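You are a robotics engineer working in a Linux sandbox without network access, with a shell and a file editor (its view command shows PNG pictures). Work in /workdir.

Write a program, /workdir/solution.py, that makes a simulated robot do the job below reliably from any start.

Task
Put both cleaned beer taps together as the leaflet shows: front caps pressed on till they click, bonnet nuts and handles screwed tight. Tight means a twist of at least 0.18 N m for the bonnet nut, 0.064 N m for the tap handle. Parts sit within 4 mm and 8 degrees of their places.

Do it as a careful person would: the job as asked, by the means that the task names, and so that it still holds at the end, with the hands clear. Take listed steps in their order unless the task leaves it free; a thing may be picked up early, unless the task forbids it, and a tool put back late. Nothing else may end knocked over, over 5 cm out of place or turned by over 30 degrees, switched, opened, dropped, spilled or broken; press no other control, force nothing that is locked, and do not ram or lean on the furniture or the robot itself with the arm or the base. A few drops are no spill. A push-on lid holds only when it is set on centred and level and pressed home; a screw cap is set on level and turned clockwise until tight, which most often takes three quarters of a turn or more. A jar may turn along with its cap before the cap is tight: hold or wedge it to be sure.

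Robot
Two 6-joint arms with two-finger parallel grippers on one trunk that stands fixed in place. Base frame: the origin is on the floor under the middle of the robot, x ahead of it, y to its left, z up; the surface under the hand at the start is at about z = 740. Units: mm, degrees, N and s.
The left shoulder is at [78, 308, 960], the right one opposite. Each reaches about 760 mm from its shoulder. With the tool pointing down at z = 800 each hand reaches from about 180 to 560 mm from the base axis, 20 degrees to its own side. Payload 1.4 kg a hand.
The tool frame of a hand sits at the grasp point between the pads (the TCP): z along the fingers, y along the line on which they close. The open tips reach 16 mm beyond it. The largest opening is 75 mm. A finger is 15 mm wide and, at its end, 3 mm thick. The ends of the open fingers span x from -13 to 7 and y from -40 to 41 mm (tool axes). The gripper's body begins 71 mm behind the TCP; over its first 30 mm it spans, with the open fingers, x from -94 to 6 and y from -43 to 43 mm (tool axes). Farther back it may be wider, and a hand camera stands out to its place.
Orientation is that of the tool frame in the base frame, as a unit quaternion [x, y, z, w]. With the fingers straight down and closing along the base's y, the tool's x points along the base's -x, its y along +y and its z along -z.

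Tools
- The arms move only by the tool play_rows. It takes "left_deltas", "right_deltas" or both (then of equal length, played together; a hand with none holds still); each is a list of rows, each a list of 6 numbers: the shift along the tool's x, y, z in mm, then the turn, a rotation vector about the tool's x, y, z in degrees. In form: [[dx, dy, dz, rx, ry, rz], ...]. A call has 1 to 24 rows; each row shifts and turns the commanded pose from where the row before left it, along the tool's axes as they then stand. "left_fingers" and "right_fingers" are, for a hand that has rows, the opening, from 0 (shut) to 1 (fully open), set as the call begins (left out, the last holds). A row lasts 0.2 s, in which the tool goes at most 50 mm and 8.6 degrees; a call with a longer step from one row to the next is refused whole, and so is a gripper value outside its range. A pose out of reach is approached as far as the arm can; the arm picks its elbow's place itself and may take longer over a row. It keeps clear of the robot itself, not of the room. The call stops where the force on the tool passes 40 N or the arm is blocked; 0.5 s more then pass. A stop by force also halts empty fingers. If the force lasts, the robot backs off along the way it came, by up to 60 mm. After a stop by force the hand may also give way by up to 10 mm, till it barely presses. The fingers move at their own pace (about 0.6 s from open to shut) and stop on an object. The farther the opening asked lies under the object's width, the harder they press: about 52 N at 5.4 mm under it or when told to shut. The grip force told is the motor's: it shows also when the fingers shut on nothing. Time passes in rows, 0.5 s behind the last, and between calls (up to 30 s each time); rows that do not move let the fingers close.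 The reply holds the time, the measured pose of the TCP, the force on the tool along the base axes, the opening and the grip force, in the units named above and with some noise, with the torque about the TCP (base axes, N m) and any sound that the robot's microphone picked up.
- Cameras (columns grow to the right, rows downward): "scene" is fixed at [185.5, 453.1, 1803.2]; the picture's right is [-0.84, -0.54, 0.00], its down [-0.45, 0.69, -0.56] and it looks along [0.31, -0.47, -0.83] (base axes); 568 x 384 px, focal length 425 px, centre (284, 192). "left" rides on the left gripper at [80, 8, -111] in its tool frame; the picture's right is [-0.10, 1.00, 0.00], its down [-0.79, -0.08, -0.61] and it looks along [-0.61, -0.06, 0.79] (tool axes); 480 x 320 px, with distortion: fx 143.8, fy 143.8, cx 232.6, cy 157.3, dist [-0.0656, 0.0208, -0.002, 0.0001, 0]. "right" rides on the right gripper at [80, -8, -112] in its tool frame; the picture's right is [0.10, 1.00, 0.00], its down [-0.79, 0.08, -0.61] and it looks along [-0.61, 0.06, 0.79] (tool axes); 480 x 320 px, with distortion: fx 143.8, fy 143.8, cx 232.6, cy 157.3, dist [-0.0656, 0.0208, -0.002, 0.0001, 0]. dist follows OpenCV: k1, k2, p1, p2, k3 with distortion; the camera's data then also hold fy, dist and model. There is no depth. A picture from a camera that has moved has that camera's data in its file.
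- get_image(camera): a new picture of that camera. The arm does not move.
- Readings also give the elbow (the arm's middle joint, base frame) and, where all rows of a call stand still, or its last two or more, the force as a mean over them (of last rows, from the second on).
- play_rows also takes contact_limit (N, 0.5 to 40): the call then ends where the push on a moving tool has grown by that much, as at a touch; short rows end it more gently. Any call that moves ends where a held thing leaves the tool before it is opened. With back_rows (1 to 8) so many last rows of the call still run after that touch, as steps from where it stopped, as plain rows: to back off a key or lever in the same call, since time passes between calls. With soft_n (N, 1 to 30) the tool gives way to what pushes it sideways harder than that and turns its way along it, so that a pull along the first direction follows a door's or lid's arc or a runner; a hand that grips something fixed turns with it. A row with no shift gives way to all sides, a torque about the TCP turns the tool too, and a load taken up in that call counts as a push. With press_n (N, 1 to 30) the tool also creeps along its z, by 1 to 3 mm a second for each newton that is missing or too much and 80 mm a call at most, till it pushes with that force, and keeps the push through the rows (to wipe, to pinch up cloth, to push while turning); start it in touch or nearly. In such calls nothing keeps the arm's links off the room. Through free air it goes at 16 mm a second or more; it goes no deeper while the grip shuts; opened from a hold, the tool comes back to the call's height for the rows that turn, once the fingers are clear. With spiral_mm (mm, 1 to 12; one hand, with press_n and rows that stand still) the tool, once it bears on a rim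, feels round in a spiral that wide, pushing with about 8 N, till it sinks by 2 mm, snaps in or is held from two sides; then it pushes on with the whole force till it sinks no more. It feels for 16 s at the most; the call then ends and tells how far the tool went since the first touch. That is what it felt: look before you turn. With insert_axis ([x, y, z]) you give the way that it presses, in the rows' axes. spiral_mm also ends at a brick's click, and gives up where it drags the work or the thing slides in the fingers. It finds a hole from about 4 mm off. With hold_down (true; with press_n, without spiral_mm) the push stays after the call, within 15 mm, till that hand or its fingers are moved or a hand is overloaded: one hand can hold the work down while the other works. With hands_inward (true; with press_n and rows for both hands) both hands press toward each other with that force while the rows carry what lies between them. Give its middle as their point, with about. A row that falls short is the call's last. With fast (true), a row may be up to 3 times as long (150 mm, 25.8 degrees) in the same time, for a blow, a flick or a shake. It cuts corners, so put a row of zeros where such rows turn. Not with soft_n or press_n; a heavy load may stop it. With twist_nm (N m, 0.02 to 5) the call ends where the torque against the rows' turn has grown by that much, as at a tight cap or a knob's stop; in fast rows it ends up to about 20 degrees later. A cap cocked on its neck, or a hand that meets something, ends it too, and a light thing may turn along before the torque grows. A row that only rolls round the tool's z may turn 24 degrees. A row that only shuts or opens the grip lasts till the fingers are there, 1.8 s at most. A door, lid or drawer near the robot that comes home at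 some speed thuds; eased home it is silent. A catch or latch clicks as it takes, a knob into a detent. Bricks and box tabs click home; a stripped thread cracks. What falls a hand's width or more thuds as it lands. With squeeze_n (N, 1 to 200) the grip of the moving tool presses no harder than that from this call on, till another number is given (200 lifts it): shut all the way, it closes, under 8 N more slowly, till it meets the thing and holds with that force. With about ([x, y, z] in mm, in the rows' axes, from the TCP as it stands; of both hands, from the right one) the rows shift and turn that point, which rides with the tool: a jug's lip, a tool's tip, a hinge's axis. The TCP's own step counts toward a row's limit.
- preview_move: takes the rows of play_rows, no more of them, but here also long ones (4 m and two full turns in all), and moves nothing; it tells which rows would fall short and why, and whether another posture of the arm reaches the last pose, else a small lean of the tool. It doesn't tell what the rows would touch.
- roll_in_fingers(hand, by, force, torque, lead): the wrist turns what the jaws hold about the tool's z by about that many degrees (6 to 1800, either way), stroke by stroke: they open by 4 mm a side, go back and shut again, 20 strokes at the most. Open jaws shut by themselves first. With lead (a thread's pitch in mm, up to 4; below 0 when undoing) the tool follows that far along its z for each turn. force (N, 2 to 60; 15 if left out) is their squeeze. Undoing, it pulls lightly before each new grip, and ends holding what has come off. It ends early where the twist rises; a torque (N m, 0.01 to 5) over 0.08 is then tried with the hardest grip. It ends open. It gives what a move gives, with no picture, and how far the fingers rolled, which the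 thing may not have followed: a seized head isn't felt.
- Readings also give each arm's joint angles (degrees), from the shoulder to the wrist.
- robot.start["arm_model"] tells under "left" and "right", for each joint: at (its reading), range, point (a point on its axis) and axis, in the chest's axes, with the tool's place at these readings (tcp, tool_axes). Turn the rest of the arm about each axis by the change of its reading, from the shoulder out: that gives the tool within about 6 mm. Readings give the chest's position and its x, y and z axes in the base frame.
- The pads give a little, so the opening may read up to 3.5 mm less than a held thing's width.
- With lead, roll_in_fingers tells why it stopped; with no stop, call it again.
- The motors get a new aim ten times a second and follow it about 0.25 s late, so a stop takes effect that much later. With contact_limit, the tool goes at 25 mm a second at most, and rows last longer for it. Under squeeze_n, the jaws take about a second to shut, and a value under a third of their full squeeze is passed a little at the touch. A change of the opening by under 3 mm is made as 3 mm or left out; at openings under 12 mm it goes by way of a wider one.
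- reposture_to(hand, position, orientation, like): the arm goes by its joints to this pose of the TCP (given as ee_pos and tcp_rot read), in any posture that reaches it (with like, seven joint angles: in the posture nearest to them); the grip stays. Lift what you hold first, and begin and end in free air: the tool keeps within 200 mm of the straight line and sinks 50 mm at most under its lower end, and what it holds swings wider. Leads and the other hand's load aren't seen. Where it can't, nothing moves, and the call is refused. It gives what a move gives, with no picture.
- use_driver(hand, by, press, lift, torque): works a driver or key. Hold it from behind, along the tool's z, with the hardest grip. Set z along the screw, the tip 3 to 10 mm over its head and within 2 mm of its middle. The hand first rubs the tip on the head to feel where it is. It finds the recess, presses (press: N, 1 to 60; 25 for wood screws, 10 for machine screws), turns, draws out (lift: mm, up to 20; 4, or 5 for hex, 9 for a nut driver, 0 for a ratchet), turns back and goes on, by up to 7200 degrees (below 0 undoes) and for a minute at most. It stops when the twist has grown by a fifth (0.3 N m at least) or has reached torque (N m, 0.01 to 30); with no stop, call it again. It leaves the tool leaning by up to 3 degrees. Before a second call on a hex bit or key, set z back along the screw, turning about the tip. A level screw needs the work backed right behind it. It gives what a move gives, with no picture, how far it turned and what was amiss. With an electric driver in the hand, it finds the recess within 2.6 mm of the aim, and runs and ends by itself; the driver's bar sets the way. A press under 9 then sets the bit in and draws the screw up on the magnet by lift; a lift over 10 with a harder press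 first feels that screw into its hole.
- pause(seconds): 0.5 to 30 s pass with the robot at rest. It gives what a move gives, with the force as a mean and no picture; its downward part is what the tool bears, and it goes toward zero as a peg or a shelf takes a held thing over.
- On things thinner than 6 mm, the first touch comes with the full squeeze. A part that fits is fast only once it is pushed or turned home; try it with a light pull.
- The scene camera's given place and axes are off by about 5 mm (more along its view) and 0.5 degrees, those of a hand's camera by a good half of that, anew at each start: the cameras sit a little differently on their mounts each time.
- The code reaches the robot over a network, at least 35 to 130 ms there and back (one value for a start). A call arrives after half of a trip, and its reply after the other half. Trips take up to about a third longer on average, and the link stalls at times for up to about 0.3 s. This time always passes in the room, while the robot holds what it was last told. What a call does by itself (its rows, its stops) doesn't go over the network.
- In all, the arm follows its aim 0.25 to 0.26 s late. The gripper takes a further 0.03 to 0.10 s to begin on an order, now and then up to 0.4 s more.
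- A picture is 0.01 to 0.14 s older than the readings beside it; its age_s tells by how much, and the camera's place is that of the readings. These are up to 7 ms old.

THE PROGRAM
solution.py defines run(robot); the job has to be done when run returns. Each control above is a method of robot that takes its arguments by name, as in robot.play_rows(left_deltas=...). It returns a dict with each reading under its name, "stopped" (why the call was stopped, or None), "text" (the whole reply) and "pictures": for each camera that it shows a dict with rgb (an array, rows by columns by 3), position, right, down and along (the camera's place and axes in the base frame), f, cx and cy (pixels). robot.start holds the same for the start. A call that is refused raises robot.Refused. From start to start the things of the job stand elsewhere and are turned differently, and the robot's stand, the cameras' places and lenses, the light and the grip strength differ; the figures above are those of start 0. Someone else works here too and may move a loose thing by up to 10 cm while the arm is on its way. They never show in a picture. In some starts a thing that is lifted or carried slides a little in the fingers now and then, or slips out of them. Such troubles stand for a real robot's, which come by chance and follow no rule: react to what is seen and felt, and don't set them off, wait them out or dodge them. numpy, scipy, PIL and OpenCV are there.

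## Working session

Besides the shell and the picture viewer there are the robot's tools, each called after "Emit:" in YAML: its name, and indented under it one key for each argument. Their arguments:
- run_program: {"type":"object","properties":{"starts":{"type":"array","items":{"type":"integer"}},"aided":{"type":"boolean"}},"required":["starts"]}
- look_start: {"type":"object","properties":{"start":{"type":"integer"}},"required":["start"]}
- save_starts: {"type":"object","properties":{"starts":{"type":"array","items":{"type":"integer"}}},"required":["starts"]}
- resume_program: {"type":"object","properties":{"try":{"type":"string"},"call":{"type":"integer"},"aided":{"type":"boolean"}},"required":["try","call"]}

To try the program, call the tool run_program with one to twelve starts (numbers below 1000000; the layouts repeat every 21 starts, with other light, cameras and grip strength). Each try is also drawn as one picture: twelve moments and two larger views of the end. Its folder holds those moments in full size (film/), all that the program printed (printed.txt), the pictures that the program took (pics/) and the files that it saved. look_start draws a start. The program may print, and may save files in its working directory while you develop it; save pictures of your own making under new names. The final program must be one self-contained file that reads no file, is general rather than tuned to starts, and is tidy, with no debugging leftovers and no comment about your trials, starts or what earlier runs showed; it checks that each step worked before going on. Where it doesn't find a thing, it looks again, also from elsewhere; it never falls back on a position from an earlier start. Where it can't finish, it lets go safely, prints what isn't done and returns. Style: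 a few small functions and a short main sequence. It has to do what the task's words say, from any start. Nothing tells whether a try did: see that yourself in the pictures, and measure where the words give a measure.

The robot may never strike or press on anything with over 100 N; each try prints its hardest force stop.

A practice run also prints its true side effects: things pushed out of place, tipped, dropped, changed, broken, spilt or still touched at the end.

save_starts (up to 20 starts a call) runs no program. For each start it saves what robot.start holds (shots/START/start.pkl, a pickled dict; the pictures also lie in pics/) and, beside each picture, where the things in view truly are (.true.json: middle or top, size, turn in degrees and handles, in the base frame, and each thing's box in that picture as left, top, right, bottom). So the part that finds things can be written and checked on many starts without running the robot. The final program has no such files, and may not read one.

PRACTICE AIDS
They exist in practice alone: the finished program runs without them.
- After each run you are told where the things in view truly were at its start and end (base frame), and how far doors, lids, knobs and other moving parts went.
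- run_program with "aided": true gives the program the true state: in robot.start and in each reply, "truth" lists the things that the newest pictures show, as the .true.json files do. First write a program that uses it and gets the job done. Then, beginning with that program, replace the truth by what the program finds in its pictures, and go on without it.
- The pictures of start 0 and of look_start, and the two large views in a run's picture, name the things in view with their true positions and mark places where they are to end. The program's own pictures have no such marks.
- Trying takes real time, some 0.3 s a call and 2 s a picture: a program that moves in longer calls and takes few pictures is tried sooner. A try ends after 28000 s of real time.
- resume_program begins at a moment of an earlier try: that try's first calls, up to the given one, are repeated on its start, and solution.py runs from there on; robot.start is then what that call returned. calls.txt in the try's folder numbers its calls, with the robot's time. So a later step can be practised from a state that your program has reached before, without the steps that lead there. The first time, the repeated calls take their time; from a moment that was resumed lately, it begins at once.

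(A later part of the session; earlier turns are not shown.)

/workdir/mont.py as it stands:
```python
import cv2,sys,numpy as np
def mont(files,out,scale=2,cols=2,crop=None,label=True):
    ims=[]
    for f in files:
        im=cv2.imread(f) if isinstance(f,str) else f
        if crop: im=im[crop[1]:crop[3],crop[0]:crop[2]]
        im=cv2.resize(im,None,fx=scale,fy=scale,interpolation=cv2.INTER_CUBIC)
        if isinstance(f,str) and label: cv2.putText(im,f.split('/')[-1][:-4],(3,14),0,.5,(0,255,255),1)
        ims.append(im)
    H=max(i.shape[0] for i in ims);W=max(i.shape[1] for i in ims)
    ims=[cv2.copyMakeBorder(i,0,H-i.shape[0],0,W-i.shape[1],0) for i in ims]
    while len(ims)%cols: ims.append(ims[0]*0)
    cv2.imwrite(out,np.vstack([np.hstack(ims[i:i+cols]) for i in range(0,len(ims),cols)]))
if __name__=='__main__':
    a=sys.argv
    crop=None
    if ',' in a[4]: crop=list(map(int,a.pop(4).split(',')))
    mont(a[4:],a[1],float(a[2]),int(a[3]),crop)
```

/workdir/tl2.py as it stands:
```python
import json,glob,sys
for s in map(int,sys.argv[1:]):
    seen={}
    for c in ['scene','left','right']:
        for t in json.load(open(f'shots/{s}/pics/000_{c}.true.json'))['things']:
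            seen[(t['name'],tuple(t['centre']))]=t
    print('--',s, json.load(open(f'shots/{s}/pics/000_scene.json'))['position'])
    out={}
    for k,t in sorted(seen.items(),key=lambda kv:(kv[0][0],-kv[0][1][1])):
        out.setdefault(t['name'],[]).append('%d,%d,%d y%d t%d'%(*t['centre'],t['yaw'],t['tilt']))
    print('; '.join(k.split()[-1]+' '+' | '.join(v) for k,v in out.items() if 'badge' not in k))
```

View /workdir/pics/a.png

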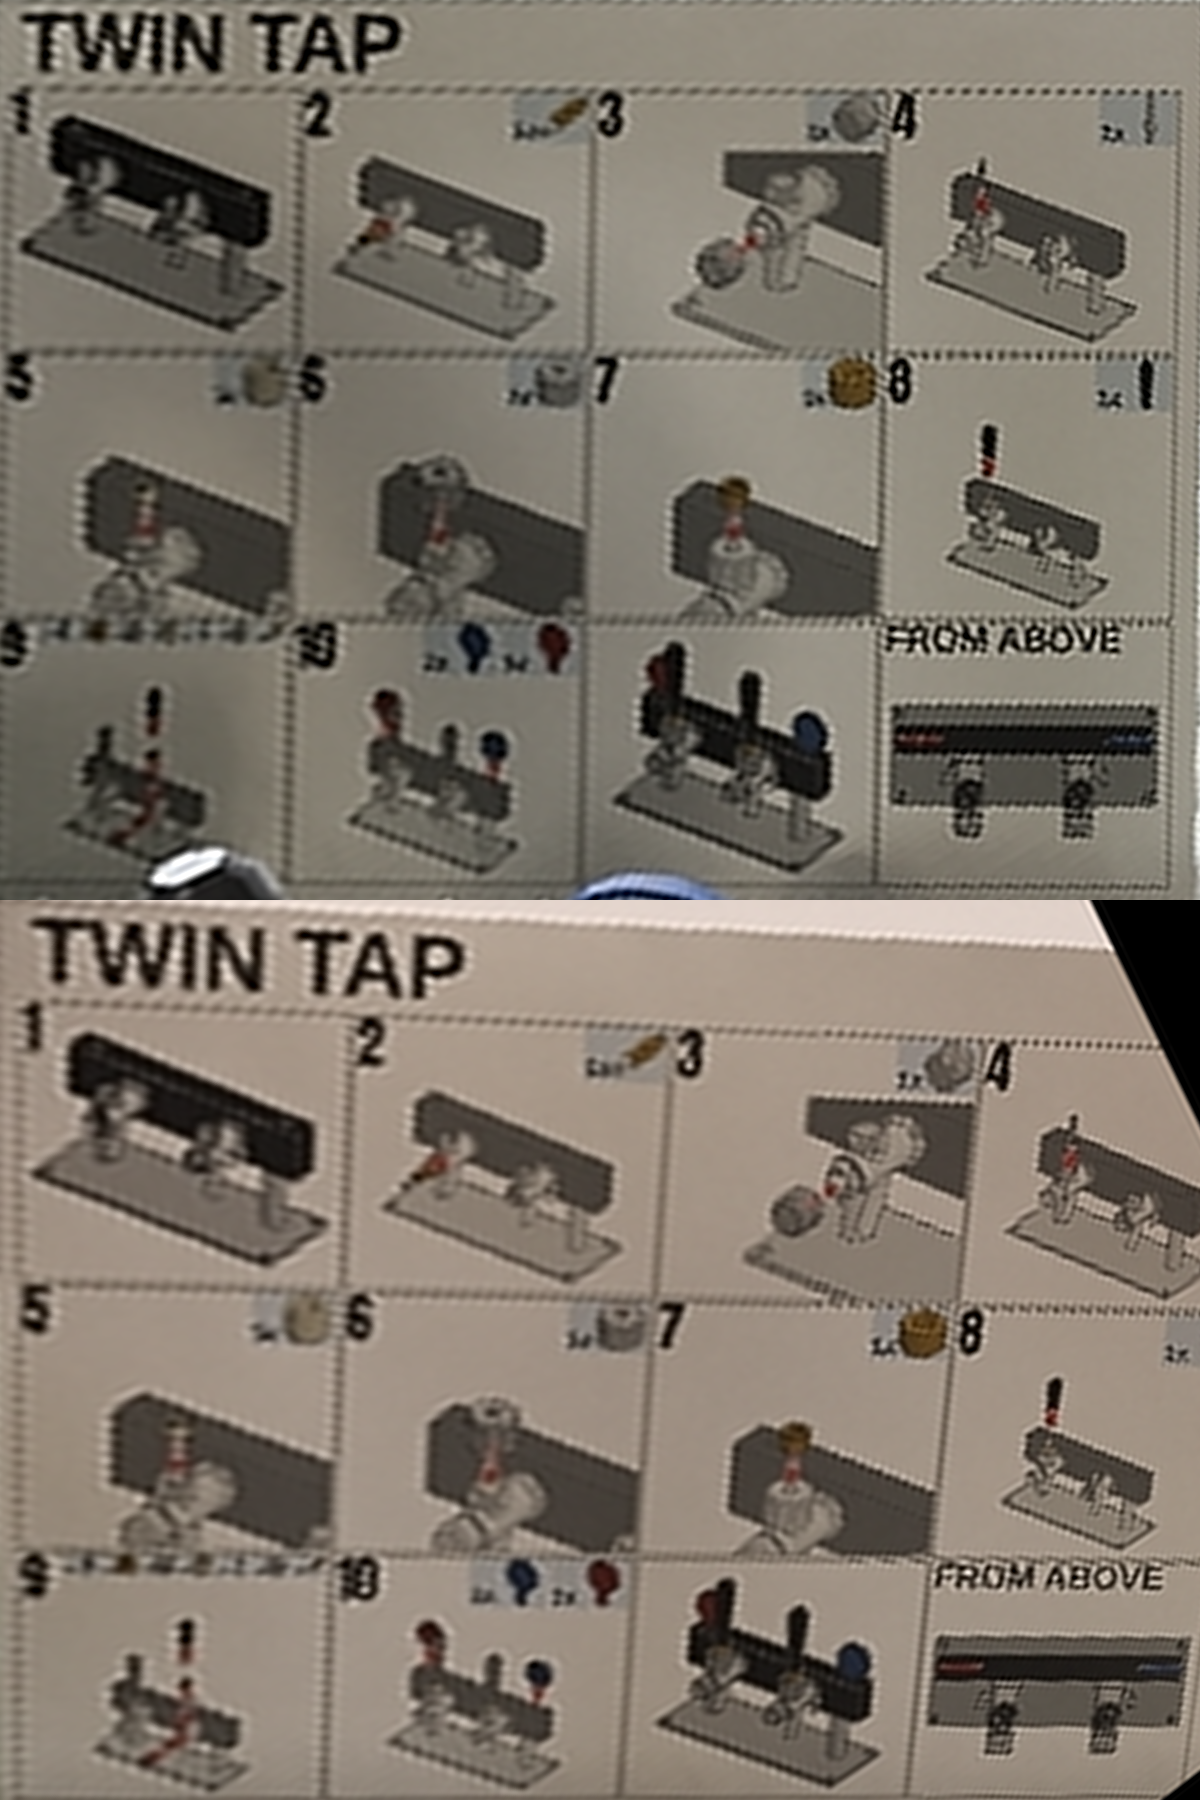

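Emit:
save_starts:
  starts: [21,22,23,24,25,26,27,28,29,30,31,32,33,34,35,36,37,38,39,40]

```text
shots/21: start.pkl, pics/000_scene.true.json, pics/000_right.true.json, pics/000_left.true.json
shots/22: start.pkl, pics/000_scene.true.json, pics/000_right.true.json, pics/000_left.true.json
shots/23: start.pkl, pics/000_scene.true.json, pics/000_right.true.json, pics/000_left.true.json
shots/24: start.pkl, pics/000_scene.true.json, pics/000_right.true.json, pics/000_left.true.json
shots/25: start.pkl, pics/000_scene.true.json, pics/000_right.true.json, pics/000_left.true.json
shots/26: start.pkl, pics/000_scene.true.json, pics/000_right.true.json, pics/000_left.true.json
shots/27: start.pkl, pics/000_scene.true.json, pics/000_right.true.json, pics/000_left.true.json
shots/28: start.pkl, pics/000_scene.true.json, pics/000_right.true.json, pics/000_left.true.json
shots/29: start.pkl, pics/000_scene.true.json, pics/000_right.true.json, pics/000_left.true.json
shots/30: start.pkl, pics/000_scene.true.json, pics/000_right.true.json, pics/000_left.true.json
shots/31: start.pkl, pics/000_scene.true.json, pics/000_right.true.json, pics/000_left.true.json
shots/32: start.pkl, pics/000_scene.true.json, pics/000_right.true.json, pics/000_left.true.json
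shots/33: start.pkl, pics/000_scene.true.json, pics/000_right.true.json, pics/000_left.true.json
shots/34: start.pkl, pics/000_scene.true.json, pics/000_right.true.json, pics/000_left.true.json
shots/35: start.pkl, pics/000_scene.true.json, pics/000_right.true.json, pics/000_left.true.json
shots/36: start.pkl, pics/000_scene.true.json, pics/000_right.true.json, pics/000_left.true.json
shots/37: start.pkl, pics/000_scene.true.json, pics/000_right.true.json, pics/000_left.true.json
shots/38: start.pkl, pics/000_scene.true.json, pics/000_right.true.json, pics/000_left.true.json
shots/39: start.pkl, pics/000_scene.true.json, pics/000_right.true.json, pics/000_left.true.json
shots/40: start.pkl, pics/000_scene.true.json, pics/000_right.true.json, pics/000_left.true.json
```

```bash
cd /workdir; python3 tl2.py 21 22 24 25 39; python3 -c "
import json
for s in list(range(20))+list(range(21,41)):
    a=json.load(open(f'shots/{s}/pics/000_scene.json'));l=json.load(open(f'shots/{s}/pics/000_left.json'));r=json.load(open(f'shots/{s}/pics/000_right.json'))
    print(s,a['position'],a['f'],a['cx'],l['f'],l['cx'],l['cy'],l['dist'],r['f'],r['cx'])
" | awk 'NR<8 || (NR>20 && NR<27)'
python3 mont.py pics/a.png 1.6 2 shots/{24,29,31,39}/pics/000_scene.png
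```

```text
-- 21 [187.9, 475.4, 1787.4]
lever 495,260,788 y-90 t0 | 495,-340,788 y-90 t0; washer 457,198,756 y-84 t0 | 478,-24,746 y-47 t0; nut 520,188,761 y-57 t0 | 499,-456,761 y-151 t0; collar 399,56,746 y-64 t0 | 415,-527,746 y-25 t0; cap 446,134,763 y-105 t90 | 478,-395,763 y-74 t90; handle 567,260,797 y-90 t0 | 583,-319,761 y31 t86; piston 425,260,767 y-90 t0 | 425,-340,767 y-90 t0
-- 22 [207.1, -13.4, 1947.4]
lever 445,410,788 y-90 t0 | 445,-190,788 y-90 t0; washer 507,464,746 y47 t0 | 382,-304,756 y84 t0; nut 471,300,761 y-76 t0 | 446,-259,761 y-142 t0; collar 416,85,746 y18 t0 | 488,-78,749 y-104 t24; cap 379,302,763 y-81 t90 | 358,-226,763 y-84 t90; handle 506,385,761 y-19 t87 | 517,-190,797 y-90 t0; piston 375,410,767 y-90 t0 | 375,-190,767 y-90 t0
-- 24 [-70.8, -756.5, 1219.8]
lever 445,360,788 y-90 t0 | 445,-240,788 y-90 t0; washer 539,86,752 y96 t0 | 416,-62,746 y-149 t0; nut 410,243,761 y-88 t0 | 465,-291,761 y-127 t0; collar 621,333,746 y-155 t0 | 332,-279,756 y-93 t0; cap 420,312,763 y-85 t90 | 377,-326,763 y-60 t90; handle 499,315,761 y-97 t87 | 517,-240,797 y-90 t0; piston 372,360,767 y-90 t0 | 375,-240,767 y-90 t0
-- 25 [204.9, 818.1, 1449.1]
lever 445,410,788 y-90 t0 | 445,-190,788 y-90 t0; washer 345,352,756 y-72 t0; nut 381,301,761 y-101 t0 | 476,-318,761 y-66 t0; collar 644,78,746 y-4 t0; cap 382,350,768 y-90 t90 | 353,-282,760 y11 t180; handle 436,333,761 y-91 t87 | 498,-227,761 y87 t87; piston 375,410,767 y-90 t0 | 375,-190,767 y-90 t0
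-- 39 [-309.9, 500.0, 1967.7]
lever 445,410,788 y-90 t0 | 445,-190,788 y-90 t0; washer 288,302,746 y132 t0 | 312,115,746 y176 t0; nut 455,347,761 y141 t0 | 465,-248,761 y-32 t0; collar 597,264,746 y-158 t0 | 424,-55,746 y-2 t0; cap 358,380,760 y-164 t180 | 376,-283,763 y-75 t90; handle 517,410,797 y-90 t0 | 517,-190,797 y-90 t0; piston 375,410,767 y-91 t0 | 375,-190,767 y-90 t0
0 [185.5, 453.1, 1803.2] 425.4 284.0 143.8 232.6 157.3 [-0.0656, 0.0208, -0.002, 0.0001, 0] 143.8 232.6
1 [-25.8, -67.0, 2244.2] 527.5 284.0 143.8 232.6 157.3 [-0.0656, 0.0208, -0.002, 0.0001, 0] 143.8 232.6
2 [180.0, 757.5, 1980.0] 498.3 284.0 143.8 232.6 157.3 [-0.0656, 0.0208, -0.002, 0.0001, 0] 143.8 232.6
3 [-43.4, -767.1, 1233.1] 511.8 284.0 143.8 232.6 157.3 [-0.0656, 0.0208, -0.002, 0.0001, 0] 143.8 232.6
4 [-40.9, 925.4, 1792.2] 527.5 284.0 143.8 232.6 157.3 [-0.0656, 0.0208, -0.002, 0.0001, 0] 143.8 232.6
5 [107.9, -905.5, 1934.8] 527.5 284.0 143.8 232.6 157.3 [-0.0656, 0.0208, -0.002, 0.0001, 0] 143.8 232.6
6 [310.0, -927.8, 1481.1] 473.4 284.0 143.8 232.6 157.3 [-0.0656, 0.0208, -0.002, 0.0001, 0] 143.8 232.6
21 [187.9, 475.4, 1787.4] 424.6 284.0 143.8 232.6 157.3 [-0.0656, 0.0208, -0.002, 0.0001, 0] 143.8 232.6
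22 [207.1, -13.4, 1947.4] 489.4 284.0 143.8 232.6 157.3 [-0.0656, 0.0208, -0.002, 0.0001, 0] 143.8 232.6
23 [-16.7, -889.0, 1240.7] 467.2 284.0 143.8 232.6 157.3 [-0.0656, 0.0208, -0.002, 0.0001, 0] 143.8 232.6
24 [-70.8, -756.5, 1219.8] 516.3 284.0 143.8 232.6 157.3 [-0.0656, 0.0208, -0.002, 0.0001, 0] 143.8 232.6
25 [204.9, 818.1, 1449.1] 424.3 284.0 143.8 232.6 157.3 [-0.0656, 0.0208, -0.002, 0.0001, 0] 143.8 232.6
26 [298.3, -1009.7, 1161.4] 476.7 284.0 143.8 232.6 157.3 [-0.0656, 0.0208, -0.002, 0.0001, 0] 143.8 232.6
```

View /workdir/pics/a.png

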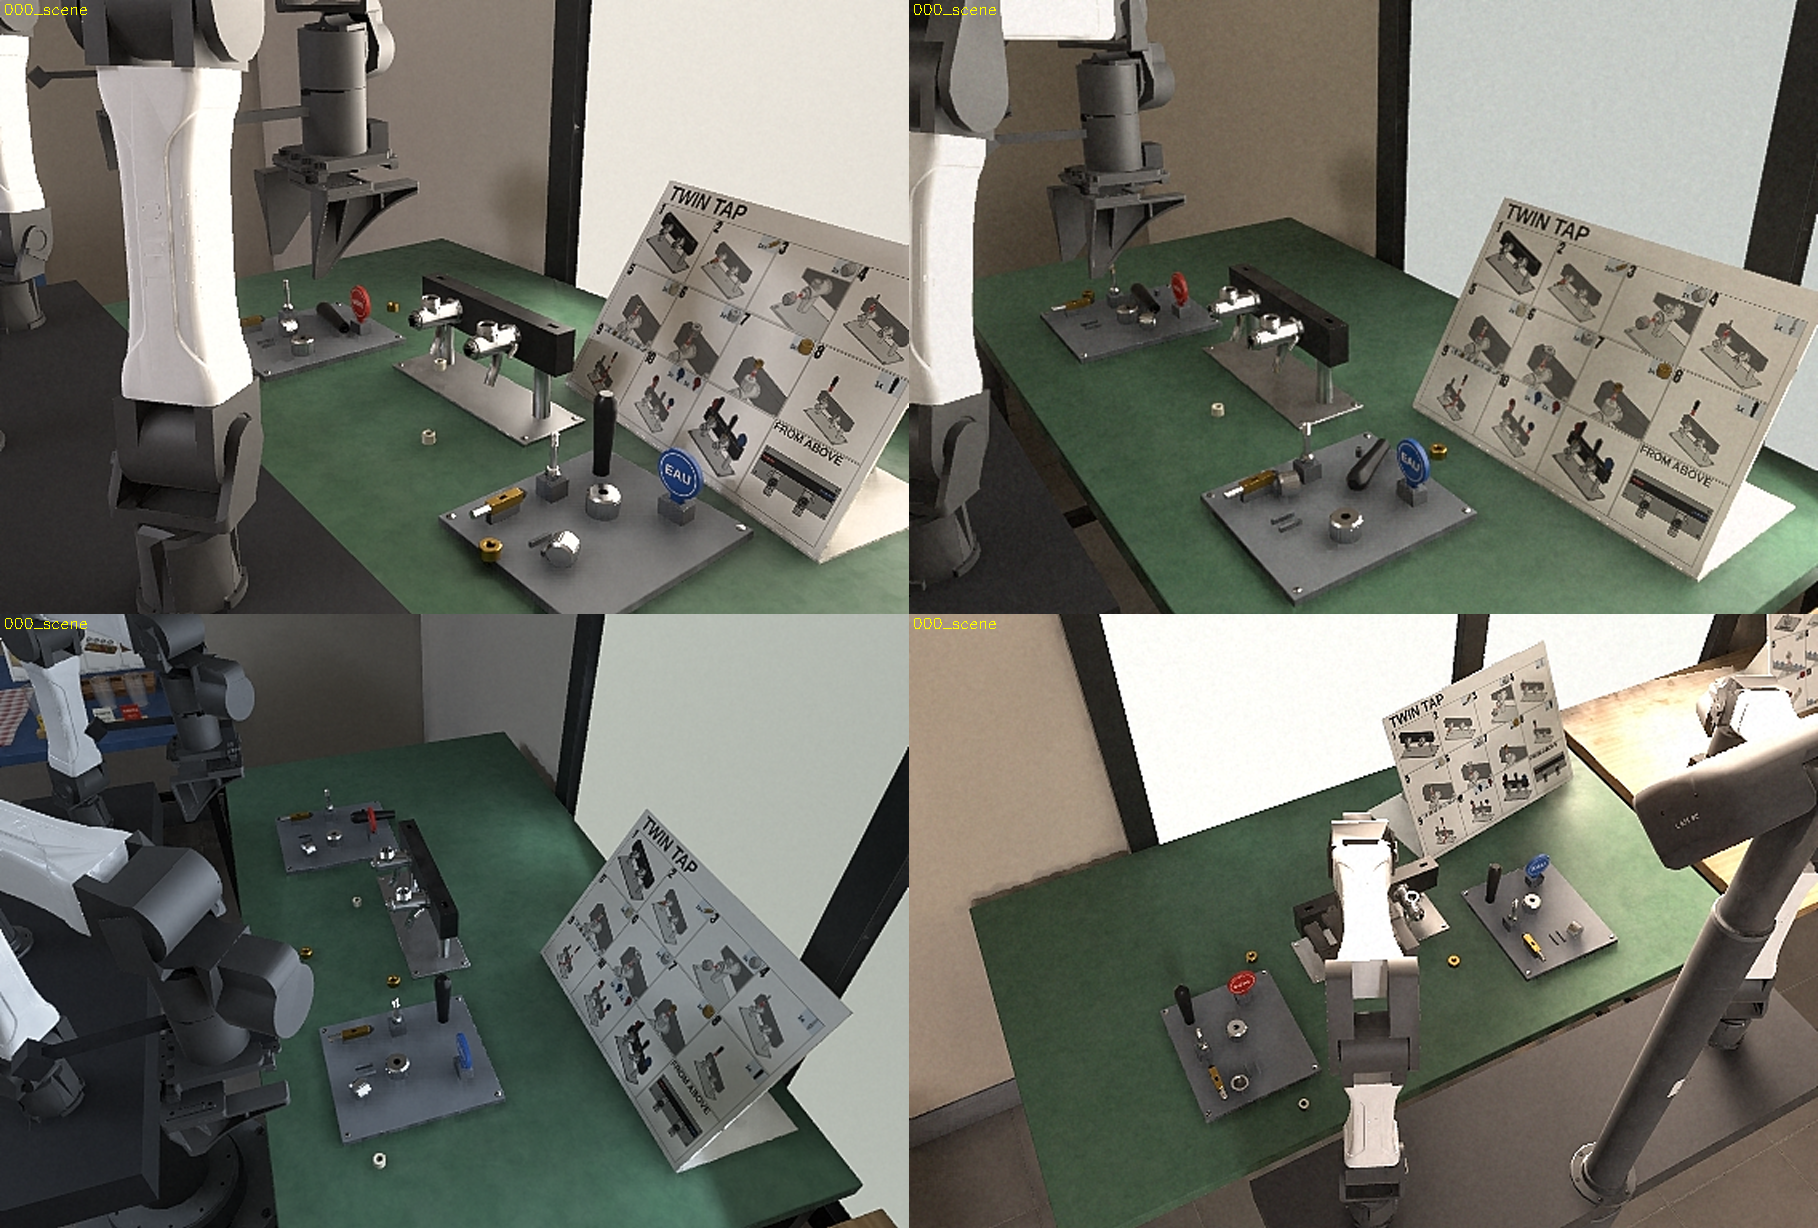

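```bash
cd /workdir; cat > layouts.py <<'E'
import json,glob,os
def layout(L):
    seen={}
    for d in glob.glob('/workdir/shots/*'):
        if int(d.split('/')[-1])%21!=L: continue
        for f in glob.glob(d+'/pics/*.true.json'):
            for t in json.load(open(f))['things']:
                k=[k for k in seen if k[0]==t['name'] and max(abs(a-b) for a,b in zip(k[1],t['centre']))<4]
                if not k: seen[(t['name'],tuple(t['centre']))]=t
    return [t for k,t in sorted(seen.items(),key=lambda kv:(kv[0][0],-kv[0][1][1]))]
if __name__=='__main__':
  for L in range(20):
    T=layout(L)
    lv=[t for t in T if t['name']=='ball lever'][0]['centre']
    o=(lv[0]-495,lv[1]-260)
    out={}
    for t in T:
        n=t['name'].split()[-1]
        if n in('badge','lever'): continue
        c=t['centre']
        if n=='piston' and t['yaw']==-90: continue
        out.setdefault(n,[]).append('%d,%d,%d'%(c[0]-o[0],c[1]-o[1],c[2])+(' y%d'%t['yaw'] if n in('cap','handle','piston') else '')+(' t%d'%t['tilt'] if t['tilt'] and not(n=='cap' and t['tilt']==90) else ''))
    print(L,o,'; '.join(k+' '+' | '.join(v) for k,v in out.items()))
E
python3 layouts.py
cat > solution.py <<'E'
import numpy as np, time, pickle
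from scipy.spatial.transform import Rotation as Rot

def pose(r, h):
    return np.array(r[h+'_ee_pos']), Rot.from_quat(r[h+'_tcp_rot']).as_matrix()

def tool(yaw=0, pitch=0, roll=0):
    return Rot.from_euler('ZYX', [yaw, -pitch, roll], degrees=True).as_matrix() @ np.diag([-1., 1, -1])

LOG=[]
class Arm:
    def __init__(s, robot, h):
        s.robot, s.h = robot, h
        s.p, s.R = pose(robot.start, h)
    def go(s, p, R=None, step=40, **kw):
        R = s.R if R is None else R
        p = np.array(p, float)
        rv = Rot.from_matrix(s.R.T @ R).as_rotvec()
        n = int(max(1, np.ceil(np.linalg.norm(p - s.p) / step), np.ceil(np.degrees(np.linalg.norm(rv)) / 8)))
        rows = []
        for i in range(n):
            Ri = s.R @ Rot.from_rotvec(rv * i / n).as_matrix()
            rows.append(list(Ri.T @ (p - s.p) / n) + list(np.degrees(rv) / n))
        rows += [[0]*6]*2
        for i in range(0, len(rows), 24):
            r = s.robot.play_rows(**{s.h + '_deltas': rows[i:i+24]}, **kw)
        s.p, s.R = p, R
        q, Q = pose(r, s.h)
        print(s.h, 'cmd', p.round(1), 'err', (q - p).round(1), np.degrees(Rot.from_matrix(Q @ R.T).as_rotvec()).round(1), r['stopped'], r[s.h+'_ft_force'])
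        s.r = r
        return r
    def snap(s):
        g = s.robot.get_image(camera=s.h)
        LOG.append(dict(h=s.h, cmd=(s.p, s.R), r={k:v for k,v in s.r.items() if k!='pictures'}, pic=g['pictures'][s.h], truth=g.get('truth')))

def run(robot):
    T = robot.start['truth']
    lv = [t['centre'] for t in T if t['name']=='ball lever' and t['centre'][1]>0][0]
    o = np.array([lv[0]-495, lv[1]-260, 0])
    L, R = Arm(robot, 'left'), Arm(robot, 'right')
    L.go([300,400,1000], tool()); R.go([300,-400,1000], tool())
    for a, sg, ty in ((L, 1, 210), (R, -1, -390)):
        fy = -40
        views = [([520, ty, 950], 0, 0), ([520, ty, 900], 0, -20), ([480, ty, 880], 0, 0), ([430, ty+20, 850], 0, 0), ([430, ty+20, 860], 0, 25), ([500, ty, 900], 60, 0), ([500, ty, 900], -60, 0),
                 ([500, fy+sg*100, 980], 0, 0), ([560, fy+sg*50, 960], 0, -10), ([560, fy+sg*50, 930], 0, 0), ([560, fy+sg*100, 930], -sg*40, 0), ([560, fy+sg*100, 930], -sg*80, 0),
                 ([480, fy+sg*50, 900], 0, 0), ([470, fy+sg*50, 840], 0, 15), ([470, fy+sg*50, 840], 0, 35), ([470, fy+sg*100, 840], -sg*40, 35), ([470, fy+sg*100, 980], 0, 0)]
        for p, yaw, pit in views:
            a.go(o+p, tool(yaw, pit)); a.snap()
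        a.go([300, sg*400, 1000], tool())
    g = robot.get_image(camera='scene')
    pickle.dump(dict(log=LOG, start=robot.start, scene=g, o=o), open('log.pkl', 'wb'))
E
```

```text
0 (0.0, 0.0) washer 457,198,756 | 478,-24,746; nut 520,188,761 | 499,-456,761; collar 399,56,746 | 415,-527,746; cap 446,134,763 y-105 | 478,-395,763 y-74; handle 567,260,797 y-90 | 583,-319,761 y31 t86
1 (-50.0, 150.0) washer 557,314,746 | 432,-454,756; nut 521,150,761 | 496,-409,761; collar 466,-65,746 | 538,-228,749 t24; cap 429,152,763 y-81 | 408,-376,763 y-84; handle 556,235,761 y-19 t87 | 567,-340,797 y-90
2 (-50.0, 50.0) washer 508,-106,746 | 548,-588,746; nut 504,176,761 | 487,-414,761; collar 563,350,746 | 662,-540,746; cap 447,165,763 y-98 | 412,-426,763 y-101; handle 567,243,761 y96 t87 | 567,-340,797 y-90
3 (-50.0, 100.0) washer 589,-14,752 | 466,-162,746; nut 460,143,761 | 515,-391,761; collar 671,233,746 | 382,-379,756; cap 470,212,763 y-85 | 427,-426,763 y-60; handle 549,215,761 y-97 t87 | 567,-340,797 y-90
4 (-50.0, 150.0) washer 395,202,756; nut 431,151,761 | 526,-468,761; collar 694,-72,746 | 663,-379,746; cap 432,200,768 y-90 | 403,-432,760 y11 t180; handle 486,183,761 y-91 t87 | 548,-377,761 y87 t87
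5 (-50.0, 50.0) washer 468,1,746 | 578,-526,746 t180; nut 493,149,761 | 501,-388,761; collar 429,-84,746 | 328,-408,746; cap 423,175,763 y-111 | 481,-440,763 y-106; handle 567,260,797 y-90 | 567,-340,797 y-90
6 (0.0, 100.0) washer 518,322,746 | 435,-206,746; nut 480,148,761 | 472,-455,761; collar 369,119,746 | 620,-390,746; cap 407,230,764 y-87 | 427,-358,763 y92; handle 580,203,761 y104 t86 | 567,-369,761 y48 t87; piston 425,-339,767 y-88
7 (0.0, 0.0) washer 325,-545,746; nut 483,176,761 | 478,-446,761; collar 448,-26,746 | 447,-158,746; cap 422,154,764 y66 | 489,-382,763 y-103; handle 578,250,761 y113 t87 | 578,-367,761 y-104 t87
8 (-50.0, 100.0) washer 481,-141,746; nut 488,189,761 | 473,-449,761; collar 474,339,746 | 654,-382,746; cap 501,139,763 y-120 | 460,-356,763 y76; handle 537,236,761 y-93 t87 | 557,-374,761 y33 t87; piston 425,-339,767 y-87
9 (-50.0, 0.0) washer 509,-42,746 | 602,-292,748 t90; nut 471,148,761 | 492,-420,761; collar 493,-6,746 | 639,-390,746 t180; cap 476,203,763 y-102 | 416,-441,763 y-88; handle 587,234,761 y69 t86 | 567,-340,797 y-90
10 (0.0, 100.0) washer 495,-24,746 | 421,-537,746; nut 489,169,761 | 477,-412,761; collar 386,-129,746 | 512,-238,746; cap 431,142,763 y-70 | 418,-436,763 y-68; handle 581,226,761 y-1 t86 | 567,-340,797 y-90
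11 (-50.0, 50.0) washer 465,-524,746; nut 501,159,761 | 495,-427,761; collar 449,-19,746 | 334,-372,746; cap 428,147,763 y-112 | 428,-424,763 y-108; handle 578,231,761 y-105 t87 | 550,-322,761 y126 t87
12 (-50.0, 50.0) washer 479,-224,746; nut 503,174,761 | 486,-449,761; collar 724,198,746 | 329,-232,746; cap 437,169,763 y-80 | 534,-389,763 y-102; handle 552,269,761 y-126 t87 | 567,-340,797 y-90
13 (-50.0, 100.0) washer 338,79,746 | 606,-332,756; nut 454,151,761 | 434,-456,761; collar 489,-96,746 | 510,-571,746; cap 519,146,763 y-97 | 531,-409,763 y-69; handle 568,224,761 y28 t87 | 567,-340,797 y-90
14 (-50.0, 50.0) washer 463,-46,746 | 482,-217,746; nut 523,151,761 | 497,-449,761; collar 482,369,746 | 458,-177,746; cap 464,165,763 y-118 | 408,-413,763 y-92; handle 571,230,761 y-164 t87 | 567,-340,797 y-90
15 (0.0, 100.0) washer 501,-248,746 | 316,-411,746; nut 504,148,761 | 482,-420,761; collar 426,4,746 | 618,-491,751 t41; cap 482,213,763 y-80 | 413,-433,763 y-75; handle 590,234,761 y-65 t86 | 562,-378,761 y-62 t87
16 (-50.0, 50.0) washer 509,-172,746; nut 507,130,761 | 439,-454,761; collar 419,-7,746 | 563,-497,756; cap 425,170,763 y-82 | 458,-391,763 y-91; handle 550,250,761 y100 t87 | 564,-383,761 y142 t87
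17 (0.0, -50.0) washer 523,152,756 | 450,-538,746; nut 495,201,761 | 497,-400,761; collar 475,-41,746 | 441,-167,746; cap 431,166,763 y-96 | 477,-454,763 y-74; handle 567,260,797 y-90 | 567,-340,797 y-90
18 (-50.0, 150.0) washer 338,152,746 | 362,-35,746; nut 505,197,761 | 515,-398,761; collar 647,114,746 | 474,-205,746; cap 408,230,760 y-164 t180 | 426,-433,763 y-75; handle 567,260,797 y-90 | 567,-340,797 y-90; piston 425,260,767 y-91
19 (-50.0, 100.0) washer 357,-48,746 | 527,-88,748 t90; nut 505,188,761 | 492,-449,761; collar 477,47,746 | 367,-213,746; cap 443,149,763 y-91 | 443,-399,768 y-83 t91; handle 567,260,797 y-90 | 589,-371,761 y-109 t87; piston 425,259,767 y-69
```

Emit:
run_program:
  starts: [3,17]
  aided: true

```text
start 3: the program ran to its end; ended at 80 s after 73 calls; force stops 0; side effects: none; picture: runs/005_start3/film.png
truly, at the start (base frame, mm): valve piston middle [372.0, 360.0, 767.0], turned -90.0 degrees; ball lever middle [445.0, 360.0, 788.0], turned -90.0 degrees; ball washer middle [539.0, 86.0, 752.0], turned 96.0 degrees; brass collar middle [621.0, 333.0, 746.0], turned -155.0 degrees; beer badge middle [517.0, 260.0, 787.0], turned -90.0 degrees; valve piston middle [375.0, -240.0, 767.0], turned -90.0 degrees; ball lever middle [445.0, -240.0, 788.0], turned -90.0 degrees; ball washer middle [416.0, -62.0, 746.0], turned -149.0 degrees; brass collar middle [332.0, -279.0, 756.0], turned -93.0 degrees; water badge middle [517.0, -340.0, 787.0], turned -90.0 degrees; front cap middle [420.0, 312.0, 763.0], turned -85.0 degrees; bonnet nut middle [410.0, 243.0, 761.0], turned -88.0 degrees; tap handle middle [499.0, 315.0, 761.0], turned -97.0 degrees; front cap middle [377.0, -326.0, 763.0], turned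 -60.0 degrees; bonnet nut middle [465.0, -291.0, 761.0], turned -127.0 degrees; tap handle middle [517.0, -240.0, 797.0], turned -90.0 degrees
truly, at the end (base frame, mm): valve piston middle [372.0, 360.0, 767.0], turned -90.0 degrees; ball lever middle [445.0, 360.0, 788.0], turned -90.0 degrees; brass collar middle [621.0, 333.0, 746.0], turned -155.0 degrees; beer badge middle [517.0, 260.0, 787.0], turned -90.0 degrees; valve piston middle [375.0, -240.0, 767.0], turned -90.0 degrees; ball lever middle [445.0, -240.0, 788.0], turned -90.0 degrees; ball washer middle [416.0, -62.0, 746.0], turned -149.0 degrees; brass collar middle [332.0, -279.0, 756.0], turned -93.0 degrees; water badge middle [517.0, -340.0, 787.0], turned -90.0 degrees; front cap middle [420.0, 312.0, 763.0], turned -85.0 degrees; bonnet nut middle [410.0, 243.0, 761.0], turned -88.0 degrees; tap handle middle [499.0, 315.0, 761.0], turned -97.0 degrees; front cap middle [377.0, -326.0, 763.0], turned -60.0 degrees; bonnet nut middle [465.0, -291.0, 761.0], turned -127.0 degrees; tap handle middle [517.0, -240.0, 797.0], turned -90.0 degrees
 [510. 110. 930.] err [-37.8  21.5  47.5] [ -0.1 -20.6  -0.5] None [5.4, -2.5, 1.7]
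left cmd [510. 160. 930.] err [-37.7  19.6  47.2] [  0.4 -20.9   0.5] None [5.7, -2.8, 2.3]
left cmd [510. 160. 930.] err [-37.2  20.6  45.9] [ -0.3 -20.6   0.8] None [5.6, -2.4, 1.6]
left cmd [430. 110. 900.] err [-20.9  21.2  19.7] [  0.2 -20.7  -0.8] None [3.0, -1.5, 0.7]
left cmd [420. 110. 840.] err [ 1.8 21.2 20.2] [ -0.  -20.7   0.3] None [3.6, -1.5, -0.4]
left cmd [420. 110. 840.] err [ 3.2 20.  19.3] [ -0.2 -20.7  -0.2] None [3.1, -2.1, -2.1]
left cmd [420. 160. 840.] err [ 7.  21.2 24.3] [ -0.2 -22.5   0.9] None [1.5, -1.9, -2.1]
left cmd [420. 160. 980.] err [-50.8  20.4  18.7] [ -0.8 -23.2  -0.5] None [-3.4, 2.3, -2.0]
left cmd [ 300.  400. 1000.] err [-43.7  24.5 -25.8] [  1.5 -23.5   0.7] None [0.5, 0.3, 1.1]
right cmd [ 470. -290.  950.] err [-0.8  1.4  4.6] [ 0.1 -0.6  0.7] None [-7.4, -0.5, -3.1]
right cmd [ 470. -290.  900.] err [-2.2  0.9 47.5] [  0.3 -18.9   0.4] None [-8.2, 0.5, -3.2]
right cmd [ 430. -290.  880.] err [ 6.8  1.  29.2] [  0.5 -16.8   0.6] None [2.9, -1.5, 0.7]
right cmd [ 380. -270.  850.] err [18.6  0.2 14.2] [  0.6 -16.7   0.6] None [4.4, -0.6, -1.0]
right cmd [ 380. -270.  860.] err [16.1 -0.4 16.2] [  0.3 -16.9   0.5] None [3.5, 0.0, -1.3]
right cmd [ 450. -290.  900.] err [-2.4 -0.1 39.2] [  0.8 -18.8  -0.8] None [-4.6, -0.8, -1.7]
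right cmd [ 450. -290.  900.] err [-0.3 -0.6 31.9] [ -0.5 -16.8   1.2] None [4.3, -0.4, 0.3]
right cmd [450. -40. 980.] err [-26.2   5.6  40.2] [  1.4 -18.4  -0.5] None [-6.6, -5.1, -4.0]
right cmd [510.  10. 960.] err [-80.7 -40.3  58.2] [  1.  -27.9  -0.4] None [-7.7, -4.0, -4.2]
right cmd [510.  10. 930.] err [-64.2 -44.1  47. ] [ -0.3 -25.5  -0.6] None [5.5, 3.2, 2.5]
right cmd [510. -40. 930.] err [-66.  -41.2  48.1] [ -0.5 -25.9  -0.2] None [3.2, 3.5, 1.8]
right cmd [510. -40. 930.] err [-64.4 -43.1  46.7] [ -0.2 -25.8  -0.6] None [4.6, 4.1, 1.9]
right cmd [430.  10. 900.] err [-43.1 -45.7  15.9] [ -0.3 -25.9   0.7] None [4.5, 3.4, 0.4]
right cmd [420.  10. 840.] err [-14.8 -43.8  24.4] [  0.6 -26.3  -0.3] None [2.1, -0.2, 1.0]
right cmd [420.  10. 840.] err [-14.9 -43.4  17.9] [  0.  -25.9   0.3] None [1.9, 2.7, -0.8]
right cmd [420. -40. 840.] err [-13.8 -44.5  19.2] [ -0.3 -26.6  -0.2] None [3.4, 2.1, -1.2]
right cmd [420. -40. 980.] err [-77.9 -47.3   9.3] [  0.1 -28.2   0.3] None [-2.8, -3.1, -1.3]
right cmd [ 300. -400. 1000.] err [-77.6 -43.8 -52.5] [ -0.1 -26.8  -0.8] None [-1.9, 2.4, -2.2]

start 17: the program ran to its end; ended at 81 s after 73 calls; force stops 0; side effects: none; picture: runs/005_start17/film.png
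truly, at the start (base frame, mm): valve piston middle [425.0, 210.0, 767.0], turned -90.0 degrees; ball lever middle [495.0, 210.0, 788.0], turned -90.0 degrees; brass collar middle [441.0, -217.0, 746.0], turned -148.0 degrees; beer badge middle [567.0, 110.0, 787.0], turned -90.0 degrees; valve piston middle [425.0, -390.0, 767.0], turned -90.0 degrees; ball lever middle [495.0, -390.0, 788.0], turned -90.0 degrees; ball washer middle [450.0, -588.0, 746.0], turned 114.0 degrees; brass collar middle [475.0, -91.0, 746.0], turned 11.0 degrees; water badge middle [567.0, -490.0, 787.0], turned -90.0 degrees; front cap middle [431.0, 116.0, 763.0], turned -96.0 degrees; bonnet nut middle [495.0, 151.0, 761.0], turned -29.0 degrees; tap handle middle [567.0, 210.0, 797.0], turned -90.0 degrees; front cap middle [477.0, -504.0, 763.0], turned -74.0 degrees; bonnet nut middle [497.0, -450.0, 761.0], turned -103.0 degrees; tap handle middle [567.0, -390.0, 797.0], turned -90.0 degrees
truly, at the end (base frame, mm): valve piston middle [425.0, 210.0, 767.0], turned -90.0 degrees; ball lever middle [495.0, 210.0, 788.0], turned -90.0 degrees; ball washer middle [523.0, 102.0, 756.0], turned -31.0 degrees; brass collar middle [441.0, -217.0, 746.0], turned -148.0 degrees; beer badge middle [567.0, 110.0, 787.0], turned -90.0 degrees; valve piston middle [425.0, -390.0, 767.0], turned -90.0 degrees; ball lever middle [495.0, -390.0, 788.0], turned -90.0 degrees; ball washer middle [450.0, -588.0, 746.0], turned 114.0 degrees; brass collar middle [475.0, -91.0, 746.0], turned 11.0 degrees; water badge middle [567.0, -490.0, 787.0], turned -90.0 degrees; front cap middle [431.0, 116.0, 763.0], turned -96.0 degrees; bonnet nut middle [495.0, 151.0, 761.0], turned -29.0 degrees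; tap handle middle [567.0, 210.0, 797.0], turned -90.0 degrees; front cap middle [477.0, -504.0, 763.0], turned -74.0 degrees; bonnet nut middle [497.0, -450.0, 761.0], turned -103.0 degrees; tap handle middle [567.0, -390.0, 797.0], turned -90.0 degrees
d [560.  10. 930.] err [-116.5   96.    63.2] [ -0.  -26.1   0.5] None [1.2, -1.9, -0.7]
left cmd [560.  10. 930.] err [-115.3   98.6   62.3] [ -0.3 -25.7   0.7] None [5.1, -3.9, 1.9]
left cmd [480. -40. 900.] err [-93.3  98.8  30.2] [  0.2 -25.7  -0.7] None [4.4, -2.4, 1.0]
left cmd [470. -40. 840.] err [-66.2  99.   35.9] [ -0.5 -25.9   0.4] None [0.8, -0.7, 0.8]
left cmd [470. -40. 840.] err [-65.3  99.6  30. ] [  0.1 -25.7  -0.2] None [2.6, -2.8, -0.6]
left cmd [470.  10. 840.] err [-61.7  96.5  37.4] [ -0.4 -27.    0.9] None [1.5, -3.6, -1.7]
left cmd [470.  10. 980.] err [-128.8  101.5   23.9] [ -0.2 -28.1  -0.1] None [-1.6, 3.1, -1.3]
left cmd [ 300.  400. 1000.] err [-120.3   98.7  -62.8] [ -0.1 -26.6   0.8] None [0.0, -2.4, -1.4]
right cmd [ 520. -440.  950.] err [-70.1   9.7  23.3] [-0.6 -2.4  0.3] None [-1.6, -0.1, -0.2]
right cmd [ 520. -440.  900.] err [-74.5  11.1  69.2] [ -0.2 -21.1   0.4] None [0.2, -1.3, 1.1]
right cmd [ 480. -440.  880.] err [-71.   16.9  41.7] [  0.  -17.7  -0.6] None [2.0, -0.2, -1.1]
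right cmd [ 430. -420.  850.] err [-56.5  13.4  29.1] [ -0.1 -18.4  -0.1] None [4.2, -2.0, 0.4]
right cmd [ 430. -420.  860.] err [-57.1  15.5  30.7] [ -0.2 -18.5   0.1] None [2.4, -1.1, -0.2]
right cmd [ 500. -440.  900.] err [-75.   15.8  54.2] [  0.4 -20.8  -0.9] None [-3.3, 0.9, -1.9]
right cmd [ 500. -440.  900.] err [-73.2  13.   55.6] [ -0.9 -19.6   1.1] None [3.1, -1.7, 0.9]
right cmd [ 500. -190.  980.] err [-101.9   18.9   50.1] [  0.9 -20.1  -0.6] None [-4.3, -1.1, -2.9]
right cmd [ 560. -140.  960.] err [-109.3   -1.2   76.4] [  0.  -25.2   0.3] None [-1.7, -1.1, -0.9]
right cmd [ 560. -140.  930.] err [-106.1   -1.    62.9] [ -0.2 -20.8   0.2] None [2.8, 0.9, 0.3]
right cmd [ 560. -190.  930.] err [-105.8    1.2   66.7] [ -0.7 -21.6  -0.2] None [5.2, 2.4, 1.6]
right cmd [ 560. -190.  930.] err [-105.3    0.4   65.9] [ -0.  -21.5  -0.6] None [4.9, 2.7, 2.4]
right cmd [ 480. -140.  900.] err [-87.2  -0.7  37.8] [ -0.2 -21.7   0.6] None [4.2, 1.6, 0.5]
right cmd [ 470. -140.  840.] err [-62.5  -0.1  39.5] [  0.2 -21.6  -0.3] None [3.0, 1.9, 0.9]
right cmd [ 470. -140.  840.] err [-63.7  -0.1  38.3] [ -0.2 -21.5   0.2] None [1.4, 0.1, -0.2]
right cmd [ 470. -190.  840.] err [-60.3   1.1  43.8] [  0.1 -23.3  -0.8] None [2.1, 1.4, -1.6]
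right cmd [ 470. -190.  980.] err [-118.7   -0.7   33. ] [  0.3 -23.4   0.9] None [-3.1, -2.0, -2.6]
right cmd [ 300. -400. 1000.] err [-111.1   -4.9  -30.3] [ -1.5 -23.7  -0.3] None [0.7, 0.8, 1.7]
```

```bash
cd /workdir; ls runs/005_start3 runs/005_start3/pics/*.png | tr '\n' ' ' | sed 's#runs/005_start3/pics/##g'; cat > m2.py <<'E'
import sys,cv2,numpy as np
from mont import mont
# upright montage of hand pictures: out scale cols crop files
a=sys.argv
crop=list(map(int,a[4].split(',')))
ims=[]
for f in a[5:]:
    im=cv2.imread(f)[crop[1]:crop[3],crop[0]:crop[2]]
    if 'scene' not in f: im=im[::-1,::-1]
    im=cv2.resize(im,None,fx=float(a[2]),fy=float(a[2]),interpolation=cv2.INTER_CUBIC)
    cv2.putText(im,f.split('/')[-1][:-4],(3,14),0,.5,(0,255,255),1)
    ims.append(im)
mont(ims,a[1],1,int(a[3]))
E
python3 m2.py pics/a.png 2 3 70,0,390,200 $(ls runs/005_start3/pics/*right.png | tail -15)
```

```text
000_left.png 000_right.png 000_scene.png 005_left.png 007_left.png 009_left.png 012_left.png 014_left.png 016_left.png 019_left.png 021_left.png 023_left.png 026_left.png 028_left.png 030_left.png 033_left.png 035_left.png 037_left.png 040_left.png 042_left.png 046_right.png 048_right.png 050_right.png 052_right.png 055_right.png 057_right.png 060_right.png 062_right.png 064_right.png 067_right.png 069_right.png 071_right.png 074_right.png 076_right.png 078_right.png 081_right.png 083_right.png 086_scene.png  runs/005_start3: calls.txt film film.png log.pkl pics printed.txt solution.py 
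```

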